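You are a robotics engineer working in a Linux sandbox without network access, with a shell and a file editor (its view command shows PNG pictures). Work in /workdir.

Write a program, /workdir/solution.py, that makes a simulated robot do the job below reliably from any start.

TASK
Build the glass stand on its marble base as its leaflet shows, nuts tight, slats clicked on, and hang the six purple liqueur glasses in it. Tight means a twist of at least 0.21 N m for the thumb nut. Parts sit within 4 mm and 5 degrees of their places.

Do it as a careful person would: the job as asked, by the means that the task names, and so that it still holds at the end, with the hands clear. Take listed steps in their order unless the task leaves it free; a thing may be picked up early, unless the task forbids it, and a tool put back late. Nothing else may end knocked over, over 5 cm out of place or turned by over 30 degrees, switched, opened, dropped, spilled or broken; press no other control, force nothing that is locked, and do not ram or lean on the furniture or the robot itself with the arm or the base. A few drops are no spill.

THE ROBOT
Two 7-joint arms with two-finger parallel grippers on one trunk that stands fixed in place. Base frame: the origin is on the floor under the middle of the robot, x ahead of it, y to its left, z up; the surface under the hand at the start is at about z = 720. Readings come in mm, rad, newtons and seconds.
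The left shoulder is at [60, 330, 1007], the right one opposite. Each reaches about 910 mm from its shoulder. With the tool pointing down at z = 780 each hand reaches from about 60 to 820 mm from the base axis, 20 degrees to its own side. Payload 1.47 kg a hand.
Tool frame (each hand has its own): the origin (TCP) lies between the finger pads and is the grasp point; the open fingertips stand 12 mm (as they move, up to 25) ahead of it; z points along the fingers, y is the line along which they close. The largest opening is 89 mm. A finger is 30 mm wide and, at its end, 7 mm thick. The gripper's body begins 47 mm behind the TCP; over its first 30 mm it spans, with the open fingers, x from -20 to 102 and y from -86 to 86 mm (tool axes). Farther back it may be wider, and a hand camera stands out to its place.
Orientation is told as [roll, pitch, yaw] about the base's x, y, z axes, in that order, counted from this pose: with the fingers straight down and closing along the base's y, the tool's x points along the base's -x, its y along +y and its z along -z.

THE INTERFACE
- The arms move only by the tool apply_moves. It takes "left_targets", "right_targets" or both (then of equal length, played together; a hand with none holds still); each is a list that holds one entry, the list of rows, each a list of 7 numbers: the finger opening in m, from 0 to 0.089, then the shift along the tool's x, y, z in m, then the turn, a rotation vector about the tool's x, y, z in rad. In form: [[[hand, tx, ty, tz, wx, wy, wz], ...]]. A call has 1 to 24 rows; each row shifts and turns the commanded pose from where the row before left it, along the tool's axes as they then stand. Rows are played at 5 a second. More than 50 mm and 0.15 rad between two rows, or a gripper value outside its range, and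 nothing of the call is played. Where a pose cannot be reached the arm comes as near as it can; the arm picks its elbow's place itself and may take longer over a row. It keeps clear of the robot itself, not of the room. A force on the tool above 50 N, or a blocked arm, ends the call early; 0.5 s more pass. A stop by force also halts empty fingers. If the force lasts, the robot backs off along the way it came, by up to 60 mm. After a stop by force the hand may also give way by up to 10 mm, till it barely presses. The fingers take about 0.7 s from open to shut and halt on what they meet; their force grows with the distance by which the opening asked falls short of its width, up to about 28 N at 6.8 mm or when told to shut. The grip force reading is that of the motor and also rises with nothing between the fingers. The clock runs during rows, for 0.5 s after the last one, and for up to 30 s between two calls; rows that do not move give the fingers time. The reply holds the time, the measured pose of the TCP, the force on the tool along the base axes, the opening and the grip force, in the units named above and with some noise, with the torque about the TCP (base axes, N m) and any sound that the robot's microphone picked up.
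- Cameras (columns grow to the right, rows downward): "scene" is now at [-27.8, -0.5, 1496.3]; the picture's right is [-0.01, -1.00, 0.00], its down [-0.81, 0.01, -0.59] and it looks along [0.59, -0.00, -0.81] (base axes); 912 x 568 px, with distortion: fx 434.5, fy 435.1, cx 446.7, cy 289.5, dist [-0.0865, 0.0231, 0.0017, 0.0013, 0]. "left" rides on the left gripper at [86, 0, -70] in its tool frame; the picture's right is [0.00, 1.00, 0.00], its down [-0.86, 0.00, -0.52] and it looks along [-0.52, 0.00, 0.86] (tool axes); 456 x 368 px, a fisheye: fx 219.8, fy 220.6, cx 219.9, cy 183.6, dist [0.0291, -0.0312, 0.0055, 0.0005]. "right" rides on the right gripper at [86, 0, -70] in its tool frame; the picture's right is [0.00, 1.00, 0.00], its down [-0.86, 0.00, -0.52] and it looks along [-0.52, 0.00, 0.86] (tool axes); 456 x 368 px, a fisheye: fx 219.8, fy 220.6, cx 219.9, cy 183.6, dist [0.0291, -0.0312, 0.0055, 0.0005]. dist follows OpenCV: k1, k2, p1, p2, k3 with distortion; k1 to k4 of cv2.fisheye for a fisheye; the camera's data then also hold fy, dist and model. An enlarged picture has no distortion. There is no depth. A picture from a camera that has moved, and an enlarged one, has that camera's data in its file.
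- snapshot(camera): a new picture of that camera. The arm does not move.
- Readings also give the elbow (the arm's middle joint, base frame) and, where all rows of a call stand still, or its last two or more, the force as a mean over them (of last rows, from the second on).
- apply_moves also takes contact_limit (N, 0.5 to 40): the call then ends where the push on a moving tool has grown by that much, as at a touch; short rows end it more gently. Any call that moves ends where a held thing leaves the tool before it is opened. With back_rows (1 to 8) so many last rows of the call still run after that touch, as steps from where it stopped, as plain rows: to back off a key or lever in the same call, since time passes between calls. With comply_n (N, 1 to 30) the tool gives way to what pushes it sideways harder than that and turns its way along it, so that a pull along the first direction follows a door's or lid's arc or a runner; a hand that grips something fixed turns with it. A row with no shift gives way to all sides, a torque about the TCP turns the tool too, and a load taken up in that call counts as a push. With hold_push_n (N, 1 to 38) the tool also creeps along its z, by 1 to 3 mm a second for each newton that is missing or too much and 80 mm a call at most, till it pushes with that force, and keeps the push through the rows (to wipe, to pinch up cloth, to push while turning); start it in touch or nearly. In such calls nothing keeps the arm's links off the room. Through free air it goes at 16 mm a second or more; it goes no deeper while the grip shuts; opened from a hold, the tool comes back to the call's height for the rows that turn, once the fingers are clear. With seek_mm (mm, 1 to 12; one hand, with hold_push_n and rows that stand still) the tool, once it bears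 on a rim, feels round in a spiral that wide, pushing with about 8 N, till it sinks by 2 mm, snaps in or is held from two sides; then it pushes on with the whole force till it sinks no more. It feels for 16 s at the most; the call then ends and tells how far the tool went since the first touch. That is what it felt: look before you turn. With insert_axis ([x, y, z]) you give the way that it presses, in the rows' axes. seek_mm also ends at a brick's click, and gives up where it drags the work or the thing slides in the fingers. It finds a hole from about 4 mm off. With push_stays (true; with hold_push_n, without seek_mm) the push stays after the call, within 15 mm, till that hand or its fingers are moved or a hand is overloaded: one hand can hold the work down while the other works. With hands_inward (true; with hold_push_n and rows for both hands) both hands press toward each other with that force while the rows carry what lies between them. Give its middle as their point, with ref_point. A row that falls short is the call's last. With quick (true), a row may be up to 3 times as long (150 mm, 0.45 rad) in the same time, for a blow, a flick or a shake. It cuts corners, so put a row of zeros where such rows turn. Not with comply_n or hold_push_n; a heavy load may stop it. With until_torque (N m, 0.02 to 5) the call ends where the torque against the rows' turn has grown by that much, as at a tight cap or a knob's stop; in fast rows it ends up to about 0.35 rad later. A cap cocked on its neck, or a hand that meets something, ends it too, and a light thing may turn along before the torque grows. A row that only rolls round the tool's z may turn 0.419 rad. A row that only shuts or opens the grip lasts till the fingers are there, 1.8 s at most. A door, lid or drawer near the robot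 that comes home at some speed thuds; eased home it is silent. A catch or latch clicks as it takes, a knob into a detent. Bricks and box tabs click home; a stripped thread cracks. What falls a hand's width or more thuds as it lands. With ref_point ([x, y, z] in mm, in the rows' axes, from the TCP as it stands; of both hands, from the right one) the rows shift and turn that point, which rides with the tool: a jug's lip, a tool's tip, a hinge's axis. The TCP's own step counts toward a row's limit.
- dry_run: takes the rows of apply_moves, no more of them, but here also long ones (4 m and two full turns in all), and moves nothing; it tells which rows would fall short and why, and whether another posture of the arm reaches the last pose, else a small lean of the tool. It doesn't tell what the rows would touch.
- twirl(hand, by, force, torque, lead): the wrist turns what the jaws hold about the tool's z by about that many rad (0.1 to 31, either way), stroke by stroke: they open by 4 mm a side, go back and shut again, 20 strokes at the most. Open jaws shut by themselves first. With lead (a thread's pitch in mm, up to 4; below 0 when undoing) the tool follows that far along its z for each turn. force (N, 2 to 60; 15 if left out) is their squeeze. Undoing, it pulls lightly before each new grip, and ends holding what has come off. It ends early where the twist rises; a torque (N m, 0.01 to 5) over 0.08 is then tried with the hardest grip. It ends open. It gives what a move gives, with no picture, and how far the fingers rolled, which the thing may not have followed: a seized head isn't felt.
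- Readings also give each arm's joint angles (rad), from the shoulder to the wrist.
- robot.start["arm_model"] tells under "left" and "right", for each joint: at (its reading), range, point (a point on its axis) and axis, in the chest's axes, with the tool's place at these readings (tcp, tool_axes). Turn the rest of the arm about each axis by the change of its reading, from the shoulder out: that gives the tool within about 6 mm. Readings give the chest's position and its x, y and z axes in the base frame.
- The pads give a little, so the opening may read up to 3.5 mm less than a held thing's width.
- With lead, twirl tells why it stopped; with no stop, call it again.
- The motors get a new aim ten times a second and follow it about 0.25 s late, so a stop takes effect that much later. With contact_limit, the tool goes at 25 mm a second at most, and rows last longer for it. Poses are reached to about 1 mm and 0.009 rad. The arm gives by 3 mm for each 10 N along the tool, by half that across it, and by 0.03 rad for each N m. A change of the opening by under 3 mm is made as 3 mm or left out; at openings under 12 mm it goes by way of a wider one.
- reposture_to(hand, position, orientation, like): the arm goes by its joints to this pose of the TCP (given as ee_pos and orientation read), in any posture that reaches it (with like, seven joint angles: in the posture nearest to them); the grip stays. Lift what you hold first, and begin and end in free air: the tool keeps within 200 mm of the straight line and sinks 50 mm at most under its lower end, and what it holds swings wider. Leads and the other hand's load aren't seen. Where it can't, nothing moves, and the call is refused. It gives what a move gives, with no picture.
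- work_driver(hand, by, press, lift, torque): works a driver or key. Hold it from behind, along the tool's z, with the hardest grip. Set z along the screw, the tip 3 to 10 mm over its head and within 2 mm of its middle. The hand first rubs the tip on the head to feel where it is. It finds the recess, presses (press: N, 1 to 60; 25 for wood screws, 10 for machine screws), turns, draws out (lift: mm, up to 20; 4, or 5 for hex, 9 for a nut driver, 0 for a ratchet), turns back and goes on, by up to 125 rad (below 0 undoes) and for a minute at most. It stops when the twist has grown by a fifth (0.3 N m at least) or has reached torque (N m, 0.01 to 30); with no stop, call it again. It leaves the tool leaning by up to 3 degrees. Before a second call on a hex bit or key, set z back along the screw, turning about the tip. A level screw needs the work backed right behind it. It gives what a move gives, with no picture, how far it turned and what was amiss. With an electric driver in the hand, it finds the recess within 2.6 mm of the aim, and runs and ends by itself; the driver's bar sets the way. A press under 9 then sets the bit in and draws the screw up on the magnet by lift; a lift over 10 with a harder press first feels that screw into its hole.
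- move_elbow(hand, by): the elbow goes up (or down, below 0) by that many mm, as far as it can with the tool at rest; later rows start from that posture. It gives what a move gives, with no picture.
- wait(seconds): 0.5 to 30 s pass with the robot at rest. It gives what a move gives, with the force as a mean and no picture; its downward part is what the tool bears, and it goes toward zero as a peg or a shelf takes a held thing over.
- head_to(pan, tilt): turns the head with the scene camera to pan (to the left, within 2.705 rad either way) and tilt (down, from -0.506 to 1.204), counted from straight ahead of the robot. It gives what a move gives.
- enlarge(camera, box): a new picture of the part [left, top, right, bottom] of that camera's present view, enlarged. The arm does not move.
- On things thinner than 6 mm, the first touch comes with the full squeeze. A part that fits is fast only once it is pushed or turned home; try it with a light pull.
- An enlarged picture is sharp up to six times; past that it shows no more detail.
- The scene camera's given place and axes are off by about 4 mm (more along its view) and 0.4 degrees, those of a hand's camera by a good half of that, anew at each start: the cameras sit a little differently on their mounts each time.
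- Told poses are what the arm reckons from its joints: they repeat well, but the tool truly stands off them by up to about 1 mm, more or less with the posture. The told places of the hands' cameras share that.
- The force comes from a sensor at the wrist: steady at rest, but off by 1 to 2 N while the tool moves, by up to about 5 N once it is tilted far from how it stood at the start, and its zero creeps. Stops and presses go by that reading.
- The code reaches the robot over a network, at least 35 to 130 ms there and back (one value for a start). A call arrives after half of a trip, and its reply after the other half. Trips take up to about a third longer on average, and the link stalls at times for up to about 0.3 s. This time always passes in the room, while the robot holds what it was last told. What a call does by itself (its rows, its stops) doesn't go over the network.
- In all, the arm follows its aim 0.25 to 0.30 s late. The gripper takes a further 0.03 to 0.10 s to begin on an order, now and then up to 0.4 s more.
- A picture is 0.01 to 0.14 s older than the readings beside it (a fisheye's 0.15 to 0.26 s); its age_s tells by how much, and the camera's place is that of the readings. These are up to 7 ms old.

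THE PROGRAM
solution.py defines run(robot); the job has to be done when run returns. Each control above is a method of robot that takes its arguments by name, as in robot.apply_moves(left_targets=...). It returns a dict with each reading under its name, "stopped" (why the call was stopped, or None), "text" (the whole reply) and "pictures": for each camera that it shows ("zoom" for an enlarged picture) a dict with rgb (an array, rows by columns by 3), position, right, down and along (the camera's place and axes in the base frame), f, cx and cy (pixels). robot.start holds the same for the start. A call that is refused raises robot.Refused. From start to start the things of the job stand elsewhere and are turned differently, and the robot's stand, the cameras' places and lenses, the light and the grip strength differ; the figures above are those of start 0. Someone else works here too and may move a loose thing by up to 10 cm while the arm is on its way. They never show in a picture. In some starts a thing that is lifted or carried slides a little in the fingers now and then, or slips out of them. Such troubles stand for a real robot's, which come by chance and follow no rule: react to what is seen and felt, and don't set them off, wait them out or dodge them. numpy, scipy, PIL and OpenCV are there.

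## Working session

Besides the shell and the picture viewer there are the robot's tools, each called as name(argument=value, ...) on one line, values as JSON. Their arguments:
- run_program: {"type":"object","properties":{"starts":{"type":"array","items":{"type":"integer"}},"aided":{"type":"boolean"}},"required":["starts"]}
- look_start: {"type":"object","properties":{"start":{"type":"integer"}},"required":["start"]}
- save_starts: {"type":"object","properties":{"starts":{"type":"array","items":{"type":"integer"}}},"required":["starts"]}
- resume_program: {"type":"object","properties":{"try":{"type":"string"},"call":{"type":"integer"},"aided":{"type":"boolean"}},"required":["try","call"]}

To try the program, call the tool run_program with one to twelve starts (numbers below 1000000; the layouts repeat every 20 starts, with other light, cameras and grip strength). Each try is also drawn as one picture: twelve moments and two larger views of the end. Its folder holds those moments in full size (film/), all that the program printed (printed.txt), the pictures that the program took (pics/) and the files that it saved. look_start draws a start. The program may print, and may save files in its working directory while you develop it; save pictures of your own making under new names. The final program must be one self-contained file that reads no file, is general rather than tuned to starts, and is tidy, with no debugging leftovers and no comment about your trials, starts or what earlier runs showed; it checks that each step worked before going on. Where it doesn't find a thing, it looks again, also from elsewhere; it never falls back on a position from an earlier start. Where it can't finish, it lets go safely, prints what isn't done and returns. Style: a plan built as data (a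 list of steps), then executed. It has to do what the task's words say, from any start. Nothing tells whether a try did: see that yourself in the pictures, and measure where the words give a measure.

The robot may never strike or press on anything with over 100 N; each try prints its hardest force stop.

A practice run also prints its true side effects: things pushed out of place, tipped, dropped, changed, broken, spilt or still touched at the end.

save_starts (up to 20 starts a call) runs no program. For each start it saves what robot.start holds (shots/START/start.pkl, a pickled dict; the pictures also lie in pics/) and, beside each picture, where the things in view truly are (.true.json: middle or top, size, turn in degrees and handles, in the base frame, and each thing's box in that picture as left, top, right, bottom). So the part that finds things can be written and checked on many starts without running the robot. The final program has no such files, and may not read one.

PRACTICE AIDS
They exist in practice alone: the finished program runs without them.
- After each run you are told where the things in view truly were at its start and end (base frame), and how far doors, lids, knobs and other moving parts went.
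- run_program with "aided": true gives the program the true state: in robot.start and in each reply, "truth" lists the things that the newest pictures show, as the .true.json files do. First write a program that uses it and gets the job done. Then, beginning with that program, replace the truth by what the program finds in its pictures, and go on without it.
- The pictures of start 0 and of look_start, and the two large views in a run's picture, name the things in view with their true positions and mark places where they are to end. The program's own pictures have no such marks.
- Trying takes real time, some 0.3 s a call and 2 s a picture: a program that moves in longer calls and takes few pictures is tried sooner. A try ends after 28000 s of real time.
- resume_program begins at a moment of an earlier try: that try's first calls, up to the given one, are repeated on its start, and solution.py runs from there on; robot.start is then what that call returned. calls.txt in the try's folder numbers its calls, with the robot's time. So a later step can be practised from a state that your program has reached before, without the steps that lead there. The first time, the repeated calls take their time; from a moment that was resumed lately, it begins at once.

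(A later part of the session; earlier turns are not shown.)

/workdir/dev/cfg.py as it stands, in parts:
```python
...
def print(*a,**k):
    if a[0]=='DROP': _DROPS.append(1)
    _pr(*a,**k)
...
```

View /workdir/runs/049_start1001/film.png

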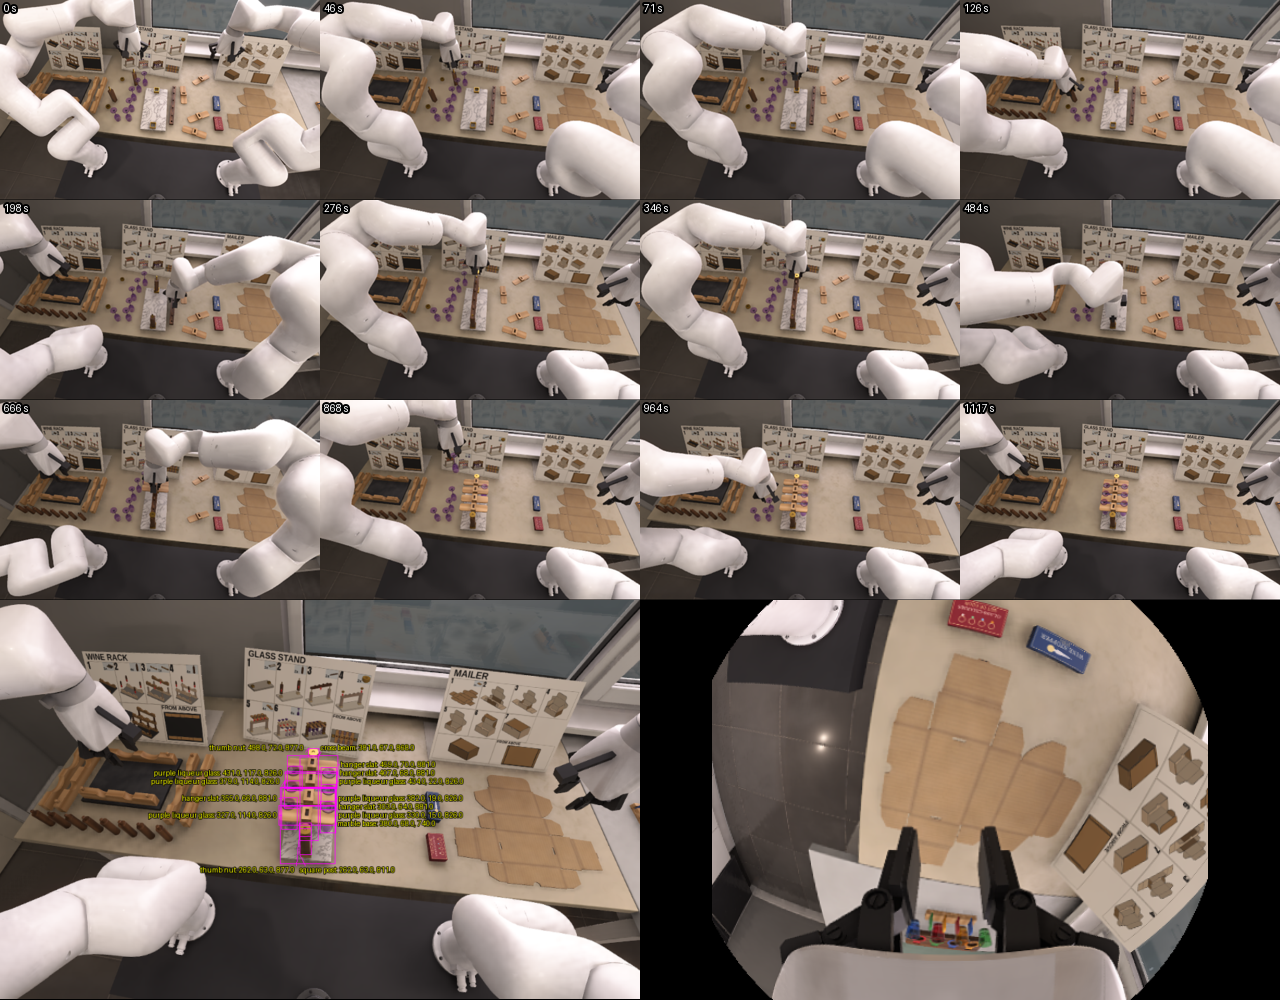

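run_program(starts=[1012,1013,1014,1015,1016,1017,1018,1019,1020,1021,1022,1023])

```text
start 1012: the program ran to its end; ended at 1428 s after 884 calls; force stops 0; side effects: none; picture: runs/050_start1012/film.png
truly, at the start (base frame, mm): 
truly, at the end (base frame, mm): marble base middle [501.0, -51.0, 740.0], turned -86.0 degrees; square post middle [619.0, -43.0, 811.0], turned 93.0 degrees; square post middle [383.0, -59.0, 811.0], turned -88.0 degrees; cross beam middle [502.0, -52.0, 868.0], turned -86.0 degrees; purple liqueur glass middle [550.0, -1.0, 826.0], turned 116.0 degrees; purple liqueur glass middle [505.0, -100.0, 826.0], turned 72.0 degrees; purple liqueur glass middle [557.0, -97.0, 826.0], turned 46.0 degrees; purple liqueur glass middle [454.0, -104.0, 826.0], turned 97.0 degrees; purple liqueur glass middle [447.0, -7.0, 826.0], turned 50.0 degrees; purple liqueur glass middle [499.0, -4.0, 826.0], turned 49.0 degrees; thumb nut middle [383.0, -59.0, 877.0], turned -80.0 degrees; thumb nut middle [619.0, -43.0, 877.0], turned -19.0 degrees; hanger slat middle [580.0, -46.0, 881.0], turned 94.0 degrees; hanger slat middle [528.0, -50.0, 881.0], turned 94.0 degrees; hanger slat middle [476.0, -54.0, 881.0], turned 94.0 degrees; hanger slat middle [424.0, -57.0, 881.0], turned 94.0 degrees
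Trying to lay the beam on the studs: something is in the way.
Trying to click on slat 2: the slat slipped out of the fingers.
The stand is built and the six glasses hang in it.

start 1013: the program ran to its end; ended at 1129 s after 765 calls; force stops 0; side effects: none; picture: runs/050_start1013/film.png
truly, at the start (base frame, mm): 
truly, at the end (base frame, mm): marble base middle [511.0, 108.0, 740.0], turned -87.0 degrees; square post middle [394.0, 101.0, 811.0], turned 91.0 degrees; square post middle [629.0, 114.0, 811.0], turned -179.0 degrees; cross beam middle [512.0, 107.0, 868.0], turned -87.0 degrees; purple liqueur glass middle [566.0, 62.0, 826.0], turned 28.0 degrees; purple liqueur glass middle [463.0, 58.0, 826.0], turned 82.0 degrees; purple liqueur glass middle [515.0, 59.0, 826.0], turned 87.0 degrees; purple liqueur glass middle [509.0, 156.0, 826.0], turned 24.0 degrees; purple liqueur glass middle [457.0, 153.0, 826.0], turned 31.0 degrees; purple liqueur glass middle [561.0, 159.0, 826.0], turned 80.0 degrees; thumb nut middle [629.0, 114.0, 877.0], turned -81.0 degrees; thumb nut middle [394.0, 101.0, 877.0], turned -81.0 degrees; hanger slat middle [589.0, 112.0, 881.0], turned 93.0 degrees; hanger slat middle [486.0, 106.0, 881.0], turned -87.0 degrees; hanger slat middle [538.0, 109.0, 881.0], turned -87.0 degrees; hanger slat middle [434.0, 103.0, 881.0], turned 93.0 degrees
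The arm finds no room here to change its posture.
The stand is built and the six glasses hang in it.

start 1014: the program ran to its end; ended at 1150 s after 768 calls; force stops 0; side effects: none; picture: runs/050_start1014/film.png
truly, at the start (base frame, mm): 
truly, at the end (base frame, mm): marble base middle [500.0, -14.0, 740.0], turned -92.0 degrees; square post middle [619.0, -18.0, 811.0], turned -93.0 degrees; square post middle [383.0, -11.0, 811.0], turned -93.0 degrees; cross beam middle [501.0, -15.0, 868.0], turned -91.0 degrees; purple liqueur glass middle [551.0, -64.0, 826.0], turned 89.0 degrees; purple liqueur glass middle [500.0, -64.0, 826.0], turned 0.0 degrees; purple liqueur glass middle [449.0, -63.0, 826.0], turned 9.0 degrees; purple liqueur glass middle [555.0, 32.0, 826.0], turned 66.0 degrees; purple liqueur glass middle [502.0, 34.0, 826.0], turned 45.0 degrees; purple liqueur glass middle [451.0, 34.0, 826.0], turned 55.0 degrees; thumb nut middle [619.0, -18.0, 877.0], turned 153.0 degrees; thumb nut middle [383.0, -11.0, 877.0], turned 154.0 degrees; hanger slat middle [579.0, -17.0, 881.0], turned 89.0 degrees; hanger slat middle [527.0, -16.0, 881.0], turned 88.0 degrees; hanger slat middle [475.0, -14.0, 881.0], turned 89.0 degrees; hanger slat middle [423.0, -13.0, 881.0], turned -91.0 degrees
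The stand is built and the six glasses hang in it.

start 1015: the program ran to its end; ended at 1156 s after 757 calls; force stops 0; side effects: none; picture: runs/050_start1015/film.png
truly, at the start (base frame, mm): 
truly, at the end (base frame, mm): marble base middle [430.0, 21.0, 740.0], turned -89.0 degrees; square post middle [548.0, 23.0, 811.0], turned -91.0 degrees; square post middle [312.0, 20.0, 811.0], turned 179.0 degrees; cross beam middle [430.0, 20.0, 868.0], turned -89.0 degrees; purple liqueur glass middle [484.0, -26.0, 826.0], turned -22.0 degrees; purple liqueur glass middle [431.0, -28.0, 826.0], turned -25.0 degrees; purple liqueur glass middle [379.0, -30.0, 826.0], turned -4.0 degrees; purple liqueur glass middle [378.0, 68.0, 826.0], turned 46.0 degrees; purple liqueur glass middle [429.0, 68.0, 826.0], turned 46.0 degrees; purple liqueur glass middle [482.0, 68.0, 826.0], turned 67.0 degrees; thumb nut middle [312.0, 20.0, 877.0], turned -24.0 degrees; thumb nut middle [548.0, 23.0, 877.0], turned -82.0 degrees; hanger slat middle [508.0, 21.0, 881.0], turned -89.0 degrees; hanger slat middle [456.0, 21.0, 881.0], turned 91.0 degrees; hanger slat middle [353.0, 19.0, 881.0], turned 91.0 degrees; hanger slat middle [404.0, 20.0, 881.0], turned 91.0 degrees
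The arm finds no room here to change its posture.
The stand is built and the six glasses hang in it.

start 1016: the program ran to its end; ended at 1093 s after 760 calls; force stops 0; side effects: none; picture: runs/050_start1016/film.png
truly, at the start (base frame, mm): 
truly, at the end (base frame, mm): marble base middle [424.0, -20.0, 740.0], turned -90.0 degrees; square post middle [306.0, -20.0, 811.0], turned 178.0 degrees; square post middle [542.0, -20.0, 811.0], turned 88.0 degrees; cross beam middle [425.0, -21.0, 868.0], turned -90.0 degrees; purple liqueur glass middle [372.0, -68.0, 826.0], turned 25.0 degrees; purple liqueur glass middle [425.0, -69.0, 826.0], turned 5.0 degrees; purple liqueur glass middle [476.0, -69.0, 826.0], turned 23.0 degrees; purple liqueur glass middle [476.0, 27.0, 826.0], turned 68.0 degrees; purple liqueur glass middle [425.0, 27.0, 826.0], turned 74.0 degrees; purple liqueur glass middle [372.0, 26.0, 826.0], turned 68.0 degrees; thumb nut middle [542.0, -20.0, 877.0], turned -114.0 degrees; thumb nut middle [306.0, -20.0, 877.0], turned -53.0 degrees; hanger slat middle [347.0, -21.0, 881.0], turned 90.0 degrees; hanger slat middle [503.0, -20.0, 881.0], turned -90.0 degrees; hanger slat middle [399.0, -21.0, 881.0], turned 90.0 degrees; hanger slat middle [451.0, -20.0, 881.0], turned -90.0 degrees
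The stand is built and the six glasses hang in it.

start 1017: the program ran to its end; ended at 1160 s after 782 calls; force stops 0; side effects: none; picture: runs/050_start1017/film.png
truly, at the start (base frame, mm): 
truly, at the end (base frame, mm): marble base middle [499.0, 47.0, 740.0], turned -90.0 degrees; square post middle [381.0, 48.0, 811.0], turned 178.0 degrees; square post middle [617.0, 47.0, 811.0], turned 178.0 degrees; cross beam middle [500.0, 47.0, 868.0], turned -90.0 degrees; purple liqueur glass middle [551.0, -1.0, 826.0], turned 119.0 degrees; purple liqueur glass middle [500.0, -2.0, 826.0], turned -21.0 degrees; purple liqueur glass middle [448.0, -1.0, 826.0], turned 0.0 degrees; purple liqueur glass middle [501.0, 94.0, 826.0], turned 84.0 degrees; purple liqueur glass middle [448.0, 96.0, 826.0], turned 47.0 degrees; purple liqueur glass middle [553.0, 95.0, 826.0], turned 65.0 degrees; thumb nut middle [381.0, 48.0, 877.0], turned -144.0 degrees; thumb nut middle [617.0, 47.0, 877.0], turned -174.0 degrees; hanger slat middle [578.0, 47.0, 881.0], turned 90.0 degrees; hanger slat middle [526.0, 47.0, 881.0], turned -90.0 degrees; hanger slat middle [474.0, 47.0, 881.0], turned 90.0 degrees; hanger slat middle [422.0, 47.0, 881.0], turned -90.0 degrees
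The stand is built and the six glasses hang in it.

start 1018: the program ran to its end; ended at 1198 s after 790 calls; force stops 0; side effects: none; picture: runs/050_start1018/film.png
truly, at the start (base frame, mm): 
truly, at the end (base frame, mm): marble base middle [477.0, -27.0, 740.0], turned -84.0 degrees; square post middle [594.0, -15.0, 811.0], turned -176.0 degrees; square post middle [359.0, -38.0, 811.0], turned -86.0 degrees; cross beam middle [477.0, -27.0, 868.0], turned -84.0 degrees; purple liqueur glass middle [431.0, -81.0, 826.0], turned 0.0 degrees; purple liqueur glass middle [483.0, -76.0, 826.0], turned 31.0 degrees; purple liqueur glass middle [535.0, -70.0, 826.0], turned 52.0 degrees; purple liqueur glass middle [524.0, 26.0, 826.0], turned 56.0 degrees; purple liqueur glass middle [421.0, 15.0, 826.0], turned 46.0 degrees; purple liqueur glass middle [472.0, 21.0, 826.0], turned 59.0 degrees; thumb nut middle [594.0, -15.0, 877.0], turned 160.0 degrees; thumb nut middle [359.0, -38.0, 877.0], turned -110.0 degrees; hanger slat middle [400.0, -35.0, 881.0], turned 96.0 degrees; hanger slat middle [555.0, -19.0, 881.0], turned 96.0 degrees; hanger slat middle [503.0, -24.0, 881.0], turned 96.0 degrees; hanger slat middle [452.0, -29.0, 881.0], turned -84.0 degrees
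Trying to stand the near post in its socket: the post slipped out of the fingers.
The stand is built and the six glasses hang in it.

start 1019: the program ran to its end; ended at 1148 s after 791 calls; force stops 0; side effects: none; picture: runs/050_start1019/film.png
truly, at the start (base frame, mm): 
truly, at the end (base frame, mm): marble base middle [457.0, 84.0, 740.0], turned -91.0 degrees; square post middle [574.0, 82.0, 811.0], turned 87.0 degrees; square post middle [339.0, 87.0, 811.0], turned 177.0 degrees; cross beam middle [457.0, 84.0, 868.0], turned -91.0 degrees; purple liqueur glass middle [508.0, 36.0, 826.0], turned 83.0 degrees; purple liqueur glass middle [456.0, 35.0, 826.0], turned 18.0 degrees; purple liqueur glass middle [406.0, 133.0, 826.0], turned -3.0 degrees; purple liqueur glass middle [510.0, 130.0, 826.0], turned 56.0 degrees; purple liqueur glass middle [404.0, 36.0, 826.0], turned 64.0 degrees; purple liqueur glass middle [458.0, 132.0, 826.0], turned 41.0 degrees; thumb nut middle [574.0, 82.0, 877.0], turned 95.0 degrees; thumb nut middle [339.0, 87.0, 877.0], turned 156.0 degrees; hanger slat middle [535.0, 82.0, 881.0], turned 89.0 degrees; hanger slat middle [483.0, 83.0, 881.0], turned -91.0 degrees; hanger slat middle [431.0, 84.0, 881.0], turned -91.0 degrees; hanger slat middle [379.0, 85.0, 881.0], turned 89.0 degrees
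The stand is built and the six glasses hang in it.

start 1020: the program ran to its end; ended at 1290 s after 825 calls; force stops 0; side effects: none; picture: runs/050_start1020/film.png
truly, at the start (base frame, mm): 
truly, at the end (base frame, mm): marble base middle [542.0, -12.0, 740.0], turned -87.0 degrees; square post middle [660.0, -7.0, 811.0], turned -179.0 degrees; square post middle [424.0, -17.0, 811.0], turned -179.0 degrees; cross beam middle [543.0, -13.0, 868.0], turned -87.0 degrees; purple liqueur glass middle [493.0, -64.0, 826.0], turned -20.0 degrees; purple liqueur glass middle [545.0, -61.0, 826.0], turned 3.0 degrees; purple liqueur glass middle [597.0, -59.0, 826.0], turned 64.0 degrees; purple liqueur glass middle [541.0, 35.0, 826.0], turned 51.0 degrees; purple liqueur glass middle [489.0, 33.0, 826.0], turned 92.0 degrees; purple liqueur glass middle [592.0, 37.0, 826.0], turned 37.0 degrees; thumb nut middle [660.0, -7.0, 877.0], turned 98.0 degrees; thumb nut middle [424.0, -18.0, 877.0], turned 130.0 degrees; hanger slat middle [517.0, -14.0, 881.0], turned 92.0 degrees; hanger slat middle [569.0, -12.0, 881.0], turned -87.0 degrees; hanger slat middle [621.0, -9.0, 881.0], turned 93.0 degrees; hanger slat middle [465.0, -16.0, 881.0], turned -88.0 degrees
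Trying to click on slat 1: the slat slipped out of the fingers.
The stand is built and the six glasses hang in it.

start 1021: the program ran to its end; ended at 1129 s after 760 calls; force stops 0; side effects: none; picture: runs/050_start1021/film.png
truly, at the start (base frame, mm): 
truly, at the end (base frame, mm): marble base middle [380.0, 67.0, 740.0], turned -88.0 degrees; square post middle [498.0, 71.0, 811.0], turned -89.0 degrees; square post middle [262.0, 63.0, 811.0], turned -180.0 degrees; cross beam middle [381.0, 67.0, 868.0], turned -88.0 degrees; purple liqueur glass middle [431.0, 116.0, 826.0], turned -21.0 degrees; purple liqueur glass middle [330.0, 16.0, 826.0], turned 30.0 degrees; purple liqueur glass middle [434.0, 22.0, 826.0], turned 69.0 degrees; purple liqueur glass middle [327.0, 113.0, 826.0], turned 68.0 degrees; purple liqueur glass middle [379.0, 116.0, 826.0], turned 19.0 degrees; purple liqueur glass middle [383.0, 19.0, 826.0], turned 64.0 degrees; thumb nut middle [262.0, 63.0, 877.0], turned -23.0 degrees; thumb nut middle [498.0, 71.0, 877.0], turned -23.0 degrees; hanger slat middle [407.0, 68.0, 881.0], turned -88.0 degrees; hanger slat middle [355.0, 66.0, 881.0], turned 92.0 degrees; hanger slat middle [459.0, 70.0, 881.0], turned -88.0 degrees; hanger slat middle [303.0, 64.0, 881.0], turned -88.0 degrees
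The stand is built and the six glasses hang in it.

start 1022: the program ran to its end; ended at 1126 s after 788 calls; force stops 0; side effects: none; picture: runs/050_start1022/film.png
truly, at the start (base frame, mm): 
truly, at the end (base frame, mm): marble base middle [419.0, 69.0, 740.0], turned -90.0 degrees; square post middle [301.0, 68.0, 811.0], turned 178.0 degrees; square post middle [537.0, 70.0, 811.0], turned 179.0 degrees; cross beam middle [419.0, 68.0, 868.0], turned -90.0 degrees; purple liqueur glass middle [367.0, 19.0, 826.0], turned 48.0 degrees; purple liqueur glass middle [471.0, 116.0, 826.0], turned 34.0 degrees; purple liqueur glass middle [419.0, 21.0, 826.0], turned 60.0 degrees; purple liqueur glass middle [418.0, 116.0, 826.0], turned 69.0 degrees; purple liqueur glass middle [367.0, 116.0, 826.0], turned 50.0 degrees; purple liqueur glass middle [471.0, 20.0, 826.0], turned 37.0 degrees; thumb nut middle [301.0, 68.0, 877.0], turned 6.0 degrees; thumb nut middle [537.0, 70.0, 877.0], turned -53.0 degrees; hanger slat middle [497.0, 69.0, 881.0], turned -90.0 degrees; hanger slat middle [341.0, 68.0, 881.0], turned -90.0 degrees; hanger slat middle [393.0, 68.0, 881.0], turned -89.0 degrees; hanger slat middle [445.0, 69.0, 881.0], turned -90.0 degrees
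The stand is built and the six glasses hang in it.

start 1023: the program ran to its end; ended at 1057 s after 741 calls; force stops 0; side effects: none; picture: runs/050_start1023/film.png
truly, at the start (base frame, mm): 
truly, at the end (base frame, mm): marble base middle [466.0, -38.0, 740.0], turned 90.0 degrees; square post middle [348.0, -38.0, 811.0], turned -92.0 degrees; square post middle [584.0, -38.0, 811.0], turned -92.0 degrees; cross beam middle [467.0, -38.0, 868.0], turned -90.0 degrees; purple liqueur glass middle [415.0, -87.0, 826.0], turned 102.0 degrees; purple liqueur glass middle [519.0, -86.0, 826.0], turned 12.0 degrees; purple liqueur glass middle [468.0, -86.0, 826.0], turned 0.0 degrees; purple liqueur glass middle [415.0, 10.0, 826.0], turned 52.0 degrees; purple liqueur glass middle [520.0, 12.0, 826.0], turned 46.0 degrees; purple liqueur glass middle [467.0, 11.0, 826.0], turned 39.0 degrees; thumb nut middle [584.0, -38.0, 877.0], turned 95.0 degrees; thumb nut middle [348.0, -38.0, 877.0], turned -54.0 degrees; hanger slat middle [493.0, -37.0, 881.0], turned -90.0 degrees; hanger slat middle [441.0, -38.0, 881.0], turned -90.0 degrees; hanger slat middle [389.0, -38.0, 881.0], turned 90.0 degrees; hanger slat middle [545.0, -37.0, 881.0], turned -90.0 degrees
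The stand is built and the six glasses hang in it.
```

```bash
cd /workdir; cat > /tmp/m.py <<'E'
import numpy as np
R={
1012:dict(b=(501,-51,-86),p=[(619,-43,93),(383,-59,-88)],m=[(502,-52,-86)],g=[(550,-1),(505,-100),(557,-97),(454,-104),(447,-7),(499,-4)],n=[(383,-59),(619,-43)],s=[(580,-46,94),(528,-50,94),(476,-54,94),(424,-57,94)]),
1013:dict(b=(511,108,-87),p=[(394,101,91),(629,114,-179)],m=[(512,107,-87)],g=[(566,62),(463,58),(515,59),(509,156),(457,153),(561,159)],n=[(629,114),(394,101)],s=[(589,112,93),(486,106,-87),(538,109,-87),(434,103,93)]),
1014:dict(b=(500,-14,-92),p=[(619,-18,-93),(383,-11,-93)],m=[(501,-15,-91)],g=[(551,-64),(500,-64),(449,-63),(555,32),(502,34),(451,34)],n=[(619,-18),(383,-11)],s=[(579,-17,89),(527,-16,88),(475,-14,89),(423,-13,-91)]),
1015:dict(b=(430,21,-89),p=[(548,23,-91),(312,20,179)],m=[(430,20,-89)],g=[(484,-26),(431,-28),(379,-30),(378,68),(429,68),(482,68)],n=[(312,20),(548,23)],s=[(508,21,-89),(456,21,91),(353,19,91),(404,20,91)]),
1016:dict(b=(424,-20,-90),p=[(306,-20,178),(542,-20,88)],m=[(425,-21,-90)],g=[(372,-68),(425,-69),(476,-69),(476,27),(425,27),(372,26)],n=[(542,-20),(306,-20)],s=[(347,-21,90),(503,-20,-90),(399,-21,90),(451,-20,-90)]),
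1017:dict(b=(499,47,-90),p=[(381,48,178),(617,47,178)],m=[(500,47,-90)],g=[(551,-1),(500,-2),(448,-1),(501,94),(448,96),(553,95)],n=[(381,48),(617,47)],s=[(578,47,90),(526,47,-90),(474,47,90),(422,47,-90)]),
1018:dict(b=(477,-27,-84),p=[(594,-15,-176),(359,-38,-86)],m=[(477,-27,-84)],g=[(431,-81),(483,-76),(535,-70),(524,26),(421,15),(472,21)],n=[(594,-15),(359,-38)],s=[(400,-35,96),(555,-19,96),(503,-24,96),(452,-29,-84)]),
1019:dict(b=(457,84,-91),p=[(574,82,87),(339,87,177)],m=[(457,84,-91)],g=[(508,36),(456,35),(406,133),(510,130),(404,36),(458,132)],n=[(574,82),(339,87)],s=[(535,82,89),(483,83,-91),(431,84,-91),(379,85,89)]),
1020:dict(b=(542,-12,-87),p=[(660,-7,-179),(424,-17,-179)],m=[(543,-13,-87)],g=[(493,-64),(545,-61),(597,-59),(541,35),(489,33),(592,37)],n=[(660,-7),(424,-18)],s=[(517,-14,92),(569,-12,-87),(621,-9,93),(465,-16,-88)]),
1021:dict(b=(380,67,-88),p=[(498,71,-89),(262,63,-180)],m=[(381,67,-88)],g=[(431,116),(330,16),(434,22),(327,113),(379,116),(383,19)],n=[(262,63),(498,71)],s=[(407,68,-88),(355,66,92),(459,70,-88),(303,64,-88)]),
1022:dict(b=(419,69,-90),p=[(301,68,178),(537,70,179)],m=[(419,68,-90)],g=[(367,19),(471,116),(419,21),(418,116),(367,116),(471,20)],n=[(301,68),(537,70)],s=[(497,69,-90),(341,68,-90),(393,68,-89),(445,69,-90)]),
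1023:dict(b=(466,-38,90),p=[(348,-38,-92),(584,-38,-92)],m=[(467,-38,-90)],g=[(415,-87),(519,-86),(468,-86),(415,10),(520,12),(467,11)],n=[(584,-38),(348,-38)],s=[(493,-37,-90),(441,-38,-90),(389,-38,90),(545,-37,-90)]),
}
P=dict(p=[(118,0),(-118,0)],m=[(0,0)],n=[(118,0),(-118,0)],s=[(x,0) for x in(-78,-26,26,78)],g=[(x,y) for x in(-52,0,52) for y in(-48,48)])
for k,r in R.items():
    a,b=sorted(r['p'])[0],sorted(r['p'])[1]
    t=np.arctan2(b[1]-a[1],b[0]-a[0]); c=np.array(r['b'][:2]); M=np.array([[np.cos(t),np.sin(t)],[-np.sin(t),np.cos(t)]])
    out=[]
    for q in 'pmnsg':
        e=max(min(np.linalg.norm(M@(np.array(v[:2])-c)-np.array(w)) for w in P[q]) for v in r[q])
        an=max([abs((v[2]-r['b'][2]+45)%90-45) for v in r[q] if len(v)>2] or [0])
        out.append(f"{q} {e:.1f}mm/{an}deg")
    print(k,*out,sep='  ')
E
python /tmp/m.py; cmp solution.py runs/050_start1023/solution.py && echo same; grep -n -i -E "open\(|imwrite|\.save\(|pickle|truth|debug|start [0-9]|trial" solution.py | head; grep -n "no room" -B12 -A6 solution.py | head -60; grep -i -E "twirl" runs/050_start1012/calls.txt | head -12
```

```text
1012  p 0.3mm/2deg  m 1.4mm/0deg  n 0.3mm/0deg  s 1.6mm/0deg  g 2.3mm/0deg
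1013  p 1.0mm/2deg  m 1.4mm/0deg  n 1.0mm/0deg  s 1.1mm/0deg  g 1.7mm/0deg
1014  p 1.2mm/1deg  m 1.4mm/1deg  n 1.2mm/0deg  s 1.6mm/1deg  g 3.5mm/0deg
1015  p 0.5mm/2deg  m 1.0mm/0deg  n 0.5mm/0deg  s 1.4mm/0deg  g 2.4mm/0deg
1016  p 0.0mm/2deg  m 1.4mm/0deg  n 0.0mm/0deg  s 1.4mm/0deg  g 2.0mm/0deg
1017  p 0.5mm/2deg  m 1.0mm/0deg  n 0.5mm/0deg  s 1.1mm/0deg  g 2.1mm/0deg
1018  p 0.7mm/2deg  m 0.0mm/0deg  n 0.7mm/0deg  s 1.0mm/0deg  g 1.8mm/0deg
1019  p 1.1mm/2deg  m 0.0mm/0deg  n 1.1mm/0deg  s 0.7mm/0deg  g 1.1mm/0deg
1020  p 0.1mm/2deg  m 1.4mm/0deg  n 1.0mm/0deg  s 1.5mm/1deg  g 2.1mm/0deg
1021  p 0.1mm/2deg  m 1.0mm/0deg  n 0.1mm/0deg  s 1.1mm/0deg  g 1.4mm/0deg
1022  p 0.0mm/2deg  m 1.0mm/0deg  n 0.0mm/0deg  s 0.8mm/1deg  g 1.6mm/0deg
1023  p 0.0mm/2deg  m 1.0mm/0deg  n 0.0mm/0deg  s 1.4mm/0deg  g 2.8mm/0deg
same
1288-
1289-    def unwind(self, goal):
1290-        """Winds a turned shoulder or forearm back; that takes least room where the upper arm stands about upright."""
1291-        arm = self.arm
1292-        way = goal[:2, 3] - arm.shoulder[:2]
1293-        length = np.linalg.norm(way)
1294-        near_by = shifted(goal, *way * (np.clip(length, 400, 520) / length - 1))
1295-        for pose in (near_by, tool_at(arm.shoulder + (410, 0, 90), 0.7 * arm.side)):
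1296-            self.move(self.aloft(pose, CRUISE + 90))
1297-            try:
1298-                return arm.unwind()
1299-            except self.robot.Refused:
1300:                print("The arm finds no room here to change its posture.")
1301-
1302-    def park(self):
1303-        if apart(self.arm.pose, self.arm.rest) > 20:
1304-            self.fly(self.arm.rest)
1305-
1306-    def use(self, arm):
```

View /workdir/runs/050_start1012/film.png

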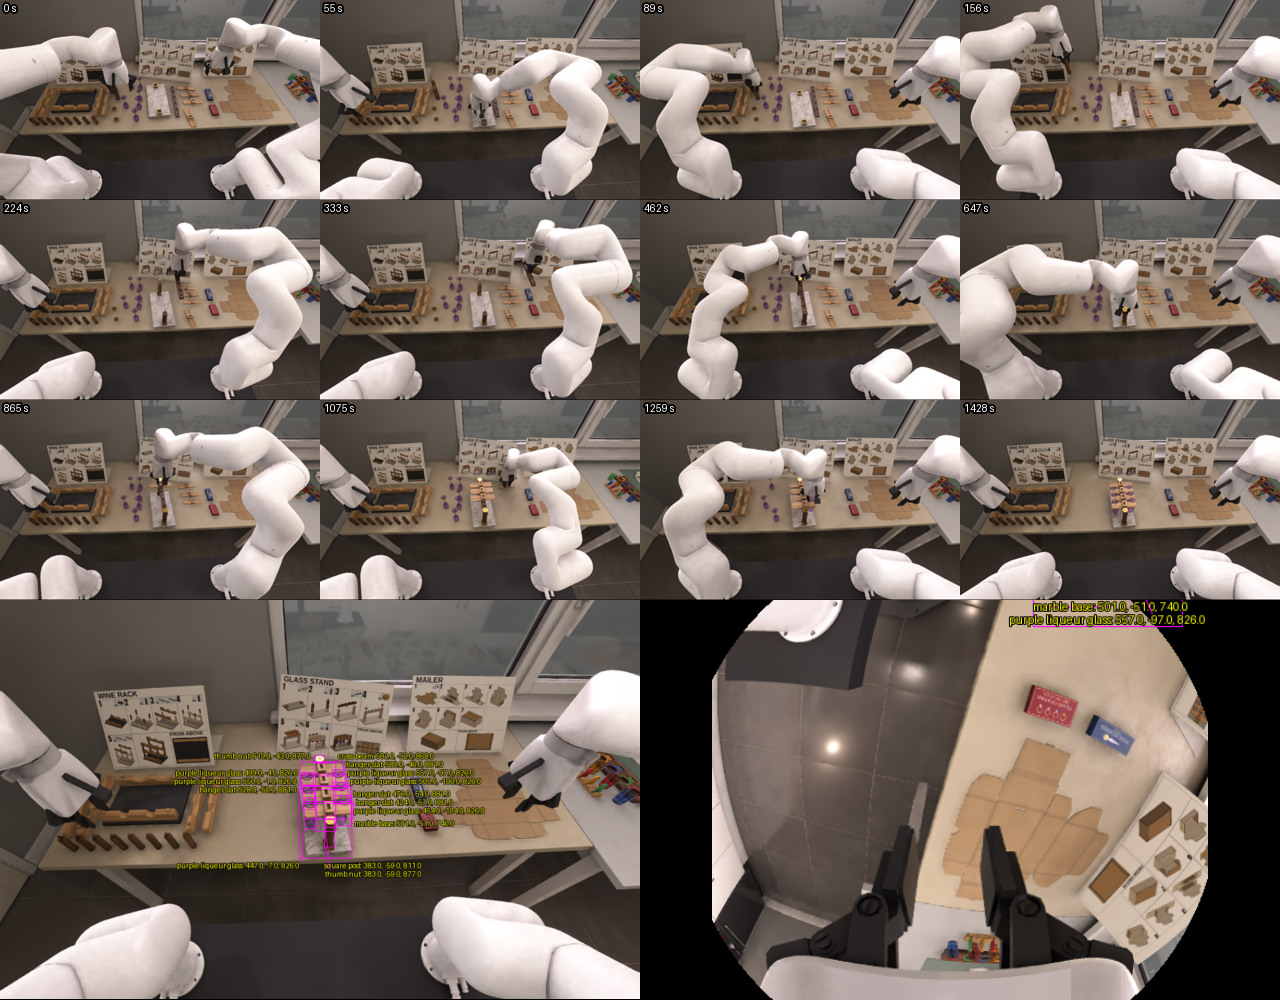

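```bash
cd /workdir; cat >> /tmp/m.py <<'E'
print()
E={}
for k,r in R.items():
    a,b=sorted(r['p'])[0],sorted(r['p'])[1]
    t=np.arctan2(b[1]-a[1],b[0]-a[0]); c=(np.array(r['b'][:2])+np.array(a[:2])+np.array(b[:2]))/3; M=np.array([[np.cos(t),np.sin(t)],[-np.sin(t),np.cos(t)]])
    for q in 'gs':
      for v in r[q]:
        l=M@(np.array(v[:2])-c); w=min(P[q],key=lambda w:np.linalg.norm(l-w)); E.setdefault((q,w),[]).append(l-w)
for k in sorted(E):
    e=np.array(E[k]); print(k,e.mean(0).round(1),e.std(0).round(1),np.linalg.norm(e,axis=1).max().round(1))
E
python /tmp/m.py | tail -11; grep -n "def centre_glass" -A40 solution.py; grep -n -i -E "TIGHT|torque" solution.py
```

```text
('g', (-52, -48)) [ 0.8 -1.2] [0.6 1. ] 2.8
('g', (-52, 48)) [ 0.6 -0.6] [0.3 0.6] 2.0
('g', (0, -48)) [ 0.9 -1. ] [0.6 0.6] 2.3
('g', (0, 48)) [ 0.5 -0.4] [0.7 0.8] 2.2
('g', (52, -48)) [ 0.5 -0.4] [0.6 0.8] 2.0
('g', (52, 48)) [ 0.6 -0.6] [0.6 1. ] 2.8
('s', (-78, 0)) [ 0.7 -0.7] [0.3 0.4] 1.7
('s', (-26, 0)) [ 0.7 -0.6] [0.4 0.4] 1.6
('s', (26, 0)) [ 0.7 -0.3] [0.4 0.6] 1.5
('s', (78, 0)) [ 0.6 -0.2] [0.5 0.6] 1.4
1690:    def centre_glass(self, step):
1691-        """If the glass has settled beside its place, takes it by the foot again and slides it there."""
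1692-        seen, place = self.measure(step.part), self.bench.stand @ step.part.pose
1693-        miss = seen.pose[:2, 3] - place[:2, 3]
1694-        if seen.quality > GLASS.sure and 2.2 < np.linalg.norm(miss) < 12:
1695-            foot = carry(seen.pose, (0, 0, GLASS_HEIGHT + fingertip(36)))
1696-            tool = tool_at(foot, heading(self.arm.pose))
1697-            self.arm.settle(shifted(tool, z=8))
1698-            self.move(shifted(tool, z=-7), 1, contact_limit=2)
1699-            self.arm.grip(self.held_width - PLAY)
1700-            self.move(shifted(self.arm.pose, *-miss, 2), 2, contact_limit=4)
1701-            self.let_go(step)
1702-
1703-    def aim(self, step, hover):
1704-        """Measures the step's guides and the held part with the same camera, so that its errors cancel."""
1705-        bench, arm, views = self.bench, self.arm, []
1706-        marks, place = carry(bench.stand, joined(step.guides[0]).cloud), step.part.within(bench.stand)
1707-        marks = marks[np.linalg.norm(marks - place.pose[:3, 3] * [1, 1, 0] - [0, 0, marks[:, 2].max()], axis=1)
1708-                      < place.kind.radius + 35]
1709-        for offset in step.glances:
1710-            self.move(self.aloft(hover @ frame(*offset), self.load(hover)[0].cloud[:, 2].min()), 20)
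1711-            views.append(arm.look(marks).past(self.load()))
1712-        if views:
1713-            self.move(hover, 20)
1714-        view = arm.look(np.r_[marks, self.load()[0].cloud])
1715-        self.check_hold(view)
1716-        views = views or [view.past(self.load())]
1717-        for guides, search in zip(step.guides, (5, 1.5)):
1718-            others = [part for part in bench.standing(guides) if guides[0].kind is not STUD]
1719-            clear = [view.past(others, 0.5) for view in views]
1720-            turning = 0.0 if place.kind is NUT else 0.01
1721-            guesses = [shifted(bench.stand, *arm.pose[:2, 0] * share * search) for share in (0, 0.6, -0.6)]
1722-            result = best_fit(joined(guides), guesses, clear, (search, search, 0.4 * search, 0, 0, turning), search)
1723-            if result.quality > 0.4:
1724-                bench.stand = frame(*result.pose[:3, 3], heading(result.pose))
1725-            elif guides is step.guides[0]:
1726-                raise Trouble("its place is not to be made out")
1727-
1728-    def seat(self, step, tool):
1729-        """Takes the held part along the way and lowers it into place; where it does not go, backs out again.
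1730-
791:        self.force, self.torque = (np.array(reply[self.name + key]) for key in ("_ft_force", "_wrist_torque"))
970:        tight = 3 * ramp(self.room, 15, LEAST_ROOM) + 0.3 * (PLAY - self.play)
971:        return blocked + tight + self.doubt + 4 * lean(self.tool) + strain(self.arm, self.tool)
1778:    def tighten(self, step):
1797:            unloaded = arm.torque[2]
1811:                    twist = arm.torque[2] - unloaded
1815:                elif not arm.roll(stroke_left(), 0.2, THREAD_PITCH, until_torque=0.12):
1821:            raise Trouble("the nut has not come down tight")
1857:        steps.append(Step(f"tighten the {end} nut", Job.tighten, nut))
```

```bash
cd /workdir; sed -n 1778,1884p solution.py
```

```text
    def tighten(self, step):
        """Spins the nut down its stud, stroke by stroke, and then turns it on till the wrist feels the twist."""
        nut = self.bench.stand @ step.part.pose
        centre = nut[:3, 3] + [0, 0, 9 + fingertip(28)]
        if self.arm.stretch(tool_at(centre, 0)) > REACH:
            self.use(min(self.arms, key=lambda arm: arm.stretch(tool_at(centre, 0))))
        arm = self.arm
        if apart(arm.pose, nut) > 15:
            self.fly_over(centre, 1.0)
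        arm.grip(35)
        self.feel_to(tool_at(centre, heading(arm.pose)))

        def stroke_left():
            return arm.wrist(arm.pose) - 0.4 if arm.side > 0 else 5.8 - arm.wrist(arm.pose)

        def new_grip():
            arm.grip(35)
            arm.roll(stroke_left() - 5.4, 0.4)
            arm.settle(tool_at(centre, heading(arm.pose)), 0.8)
            unloaded = arm.torque[2]
            arm.grip(28 - PLAY)
            if abs(arm.width - 28.4) > 2:
                raise Trouble("the nut is not between the fingers")
            return unloaded

        most, feeling = 0.0, 0
        try:
            unloaded = new_grip()
            for _ in range(120):
                if stroke_left() < 0.2:
                    unloaded = new_grip()
                if feeling:
                    arm.roll(0.04, 0.05, THREAD_PITCH)
                    twist = arm.torque[2] - unloaded
                    most, feeling = max(most, twist), feeling - (twist < 0.08)
                    if most > TWIST_AIM or most > max(TWIST_LEAST, twist + 0.1):
                        break
                elif not arm.roll(stroke_left(), 0.2, THREAD_PITCH, until_torque=0.12):
                    feeling = 15
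        finally:
            arm.grip(35)
            self.move(arm.leaned(shifted(arm.pose, z=35)), 10)
        if most < TWIST_LEAST or not self.in_place(step.part):
            raise Trouble("the nut has not come down tight")

    def inspect(self, step):
        """Looks once more at every glass, and hangs up again any that has gone."""
        for step in PLAN:
            if step.way and step.part.kind is GLASS:
                self.fly(tool_at((self.bench.stand @ step.part.pose)[:3, 3], heading(self.arm.pose)))
                if step.part in self.bench.built and not self.in_place(step.part):
                    self.bench.built.remove(step.part)
                if step.part not in self.bench.built:
                    self.perform(step)

    def finish(self, step=None):
        """Puts down what is still held and takes the hands clear of the work."""
        if self.held:
            self.put_down()
        self.park()


# ------------------------------------------------------------------------------------------- the plan

def make_plan():
    beam = Part(BEAM, frame(z=POST_TOP))
    posts = {end: Part(POST, frame(x, 0, SLAB_TOP)) for end, x in (("far", POST_X), ("near", -POST_X))}
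    slats = [Part(SLAT, frame(x, 0, BEAM_TOP)) for x in TENON_X]
    steps = [Step("check the hand cameras", Job.calibrate), Step("find the kit", Job.prepare),
             Step("bring the base within reach", Job.bring_near)]
    for end, post in posts.items():
        steps.append(Step(f"stand the {end} post in its socket", Job.mount, post, [[FOUNDATION]],
                          hover=(0, 0, 45), way=[(0, 0, 24)], pushes=(12,)))
    steps.append(Step("lay the beam on the studs", Job.mount, beam, [list(posts.values())], hover=(0, 0, 45),
                      way=[(0, 0, 35)], pushes=(10,), glances=[(-90, 45, 0), (30, 45, 0)]))
    for end, post in posts.items():
        nut = Part(NUT, shifted(post.pose, z=BEAM_TOP - SLAB_TOP))
        steps.append(Step(f"set the {end} nut on its stud", Job.mount, nut, [[beam], [Part(STUD, post.pose)]],
                          hover=(0, 0, 32), way=[(0, 0, 17)], touch=7.6, pushes=(4,)))
        steps.append(Step(f"tighten the {end} nut", Job.tighten, nut))
    for number, slat in enumerate(slats, 1):
        steps.append(Step(f"click on slat {number}", Job.mount, slat, [[beam]],
                          hover=(0, 0, 26), way=[(0, 0, 18)], touch=1.3, pushes=(12, 20, 29, 38)))
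    for (name, side), (number, x) in product((("right", -1), ("left", 1)), enumerate(GLASS_X)):
        entry = (0, 46 * side, 14)
        steps.append(Step(f"hang glass {number + 1} on the {name}", Job.mount,
                          Part(GLASS, frame(x, GLASS_Y * side, GLASS_Z)), [slats[number:number + 2]],
                          hover=entry, way=[entry, (0, 0, 14)], touch=7.5, play=4.5))
    return steps + [Step("check the glasses", Job.inspect), Step("take the hands clear", Job.finish)]


PLAN = make_plan()


def run(robot):
    job = Job(robot)
    for index, step in enumerate(PLAN):
        try:
            job.perform(step)
        except Trouble:
            print("Not done: " + "; ".join(step.name for step in PLAN[index:-1]) + ".")
            try:
                job.finish()
            except (Trouble, robot.Refused) as trouble:
                print(f"While stopping: {trouble}.")
            return
    print("The stand is built and the six glasses hang in it.")
```

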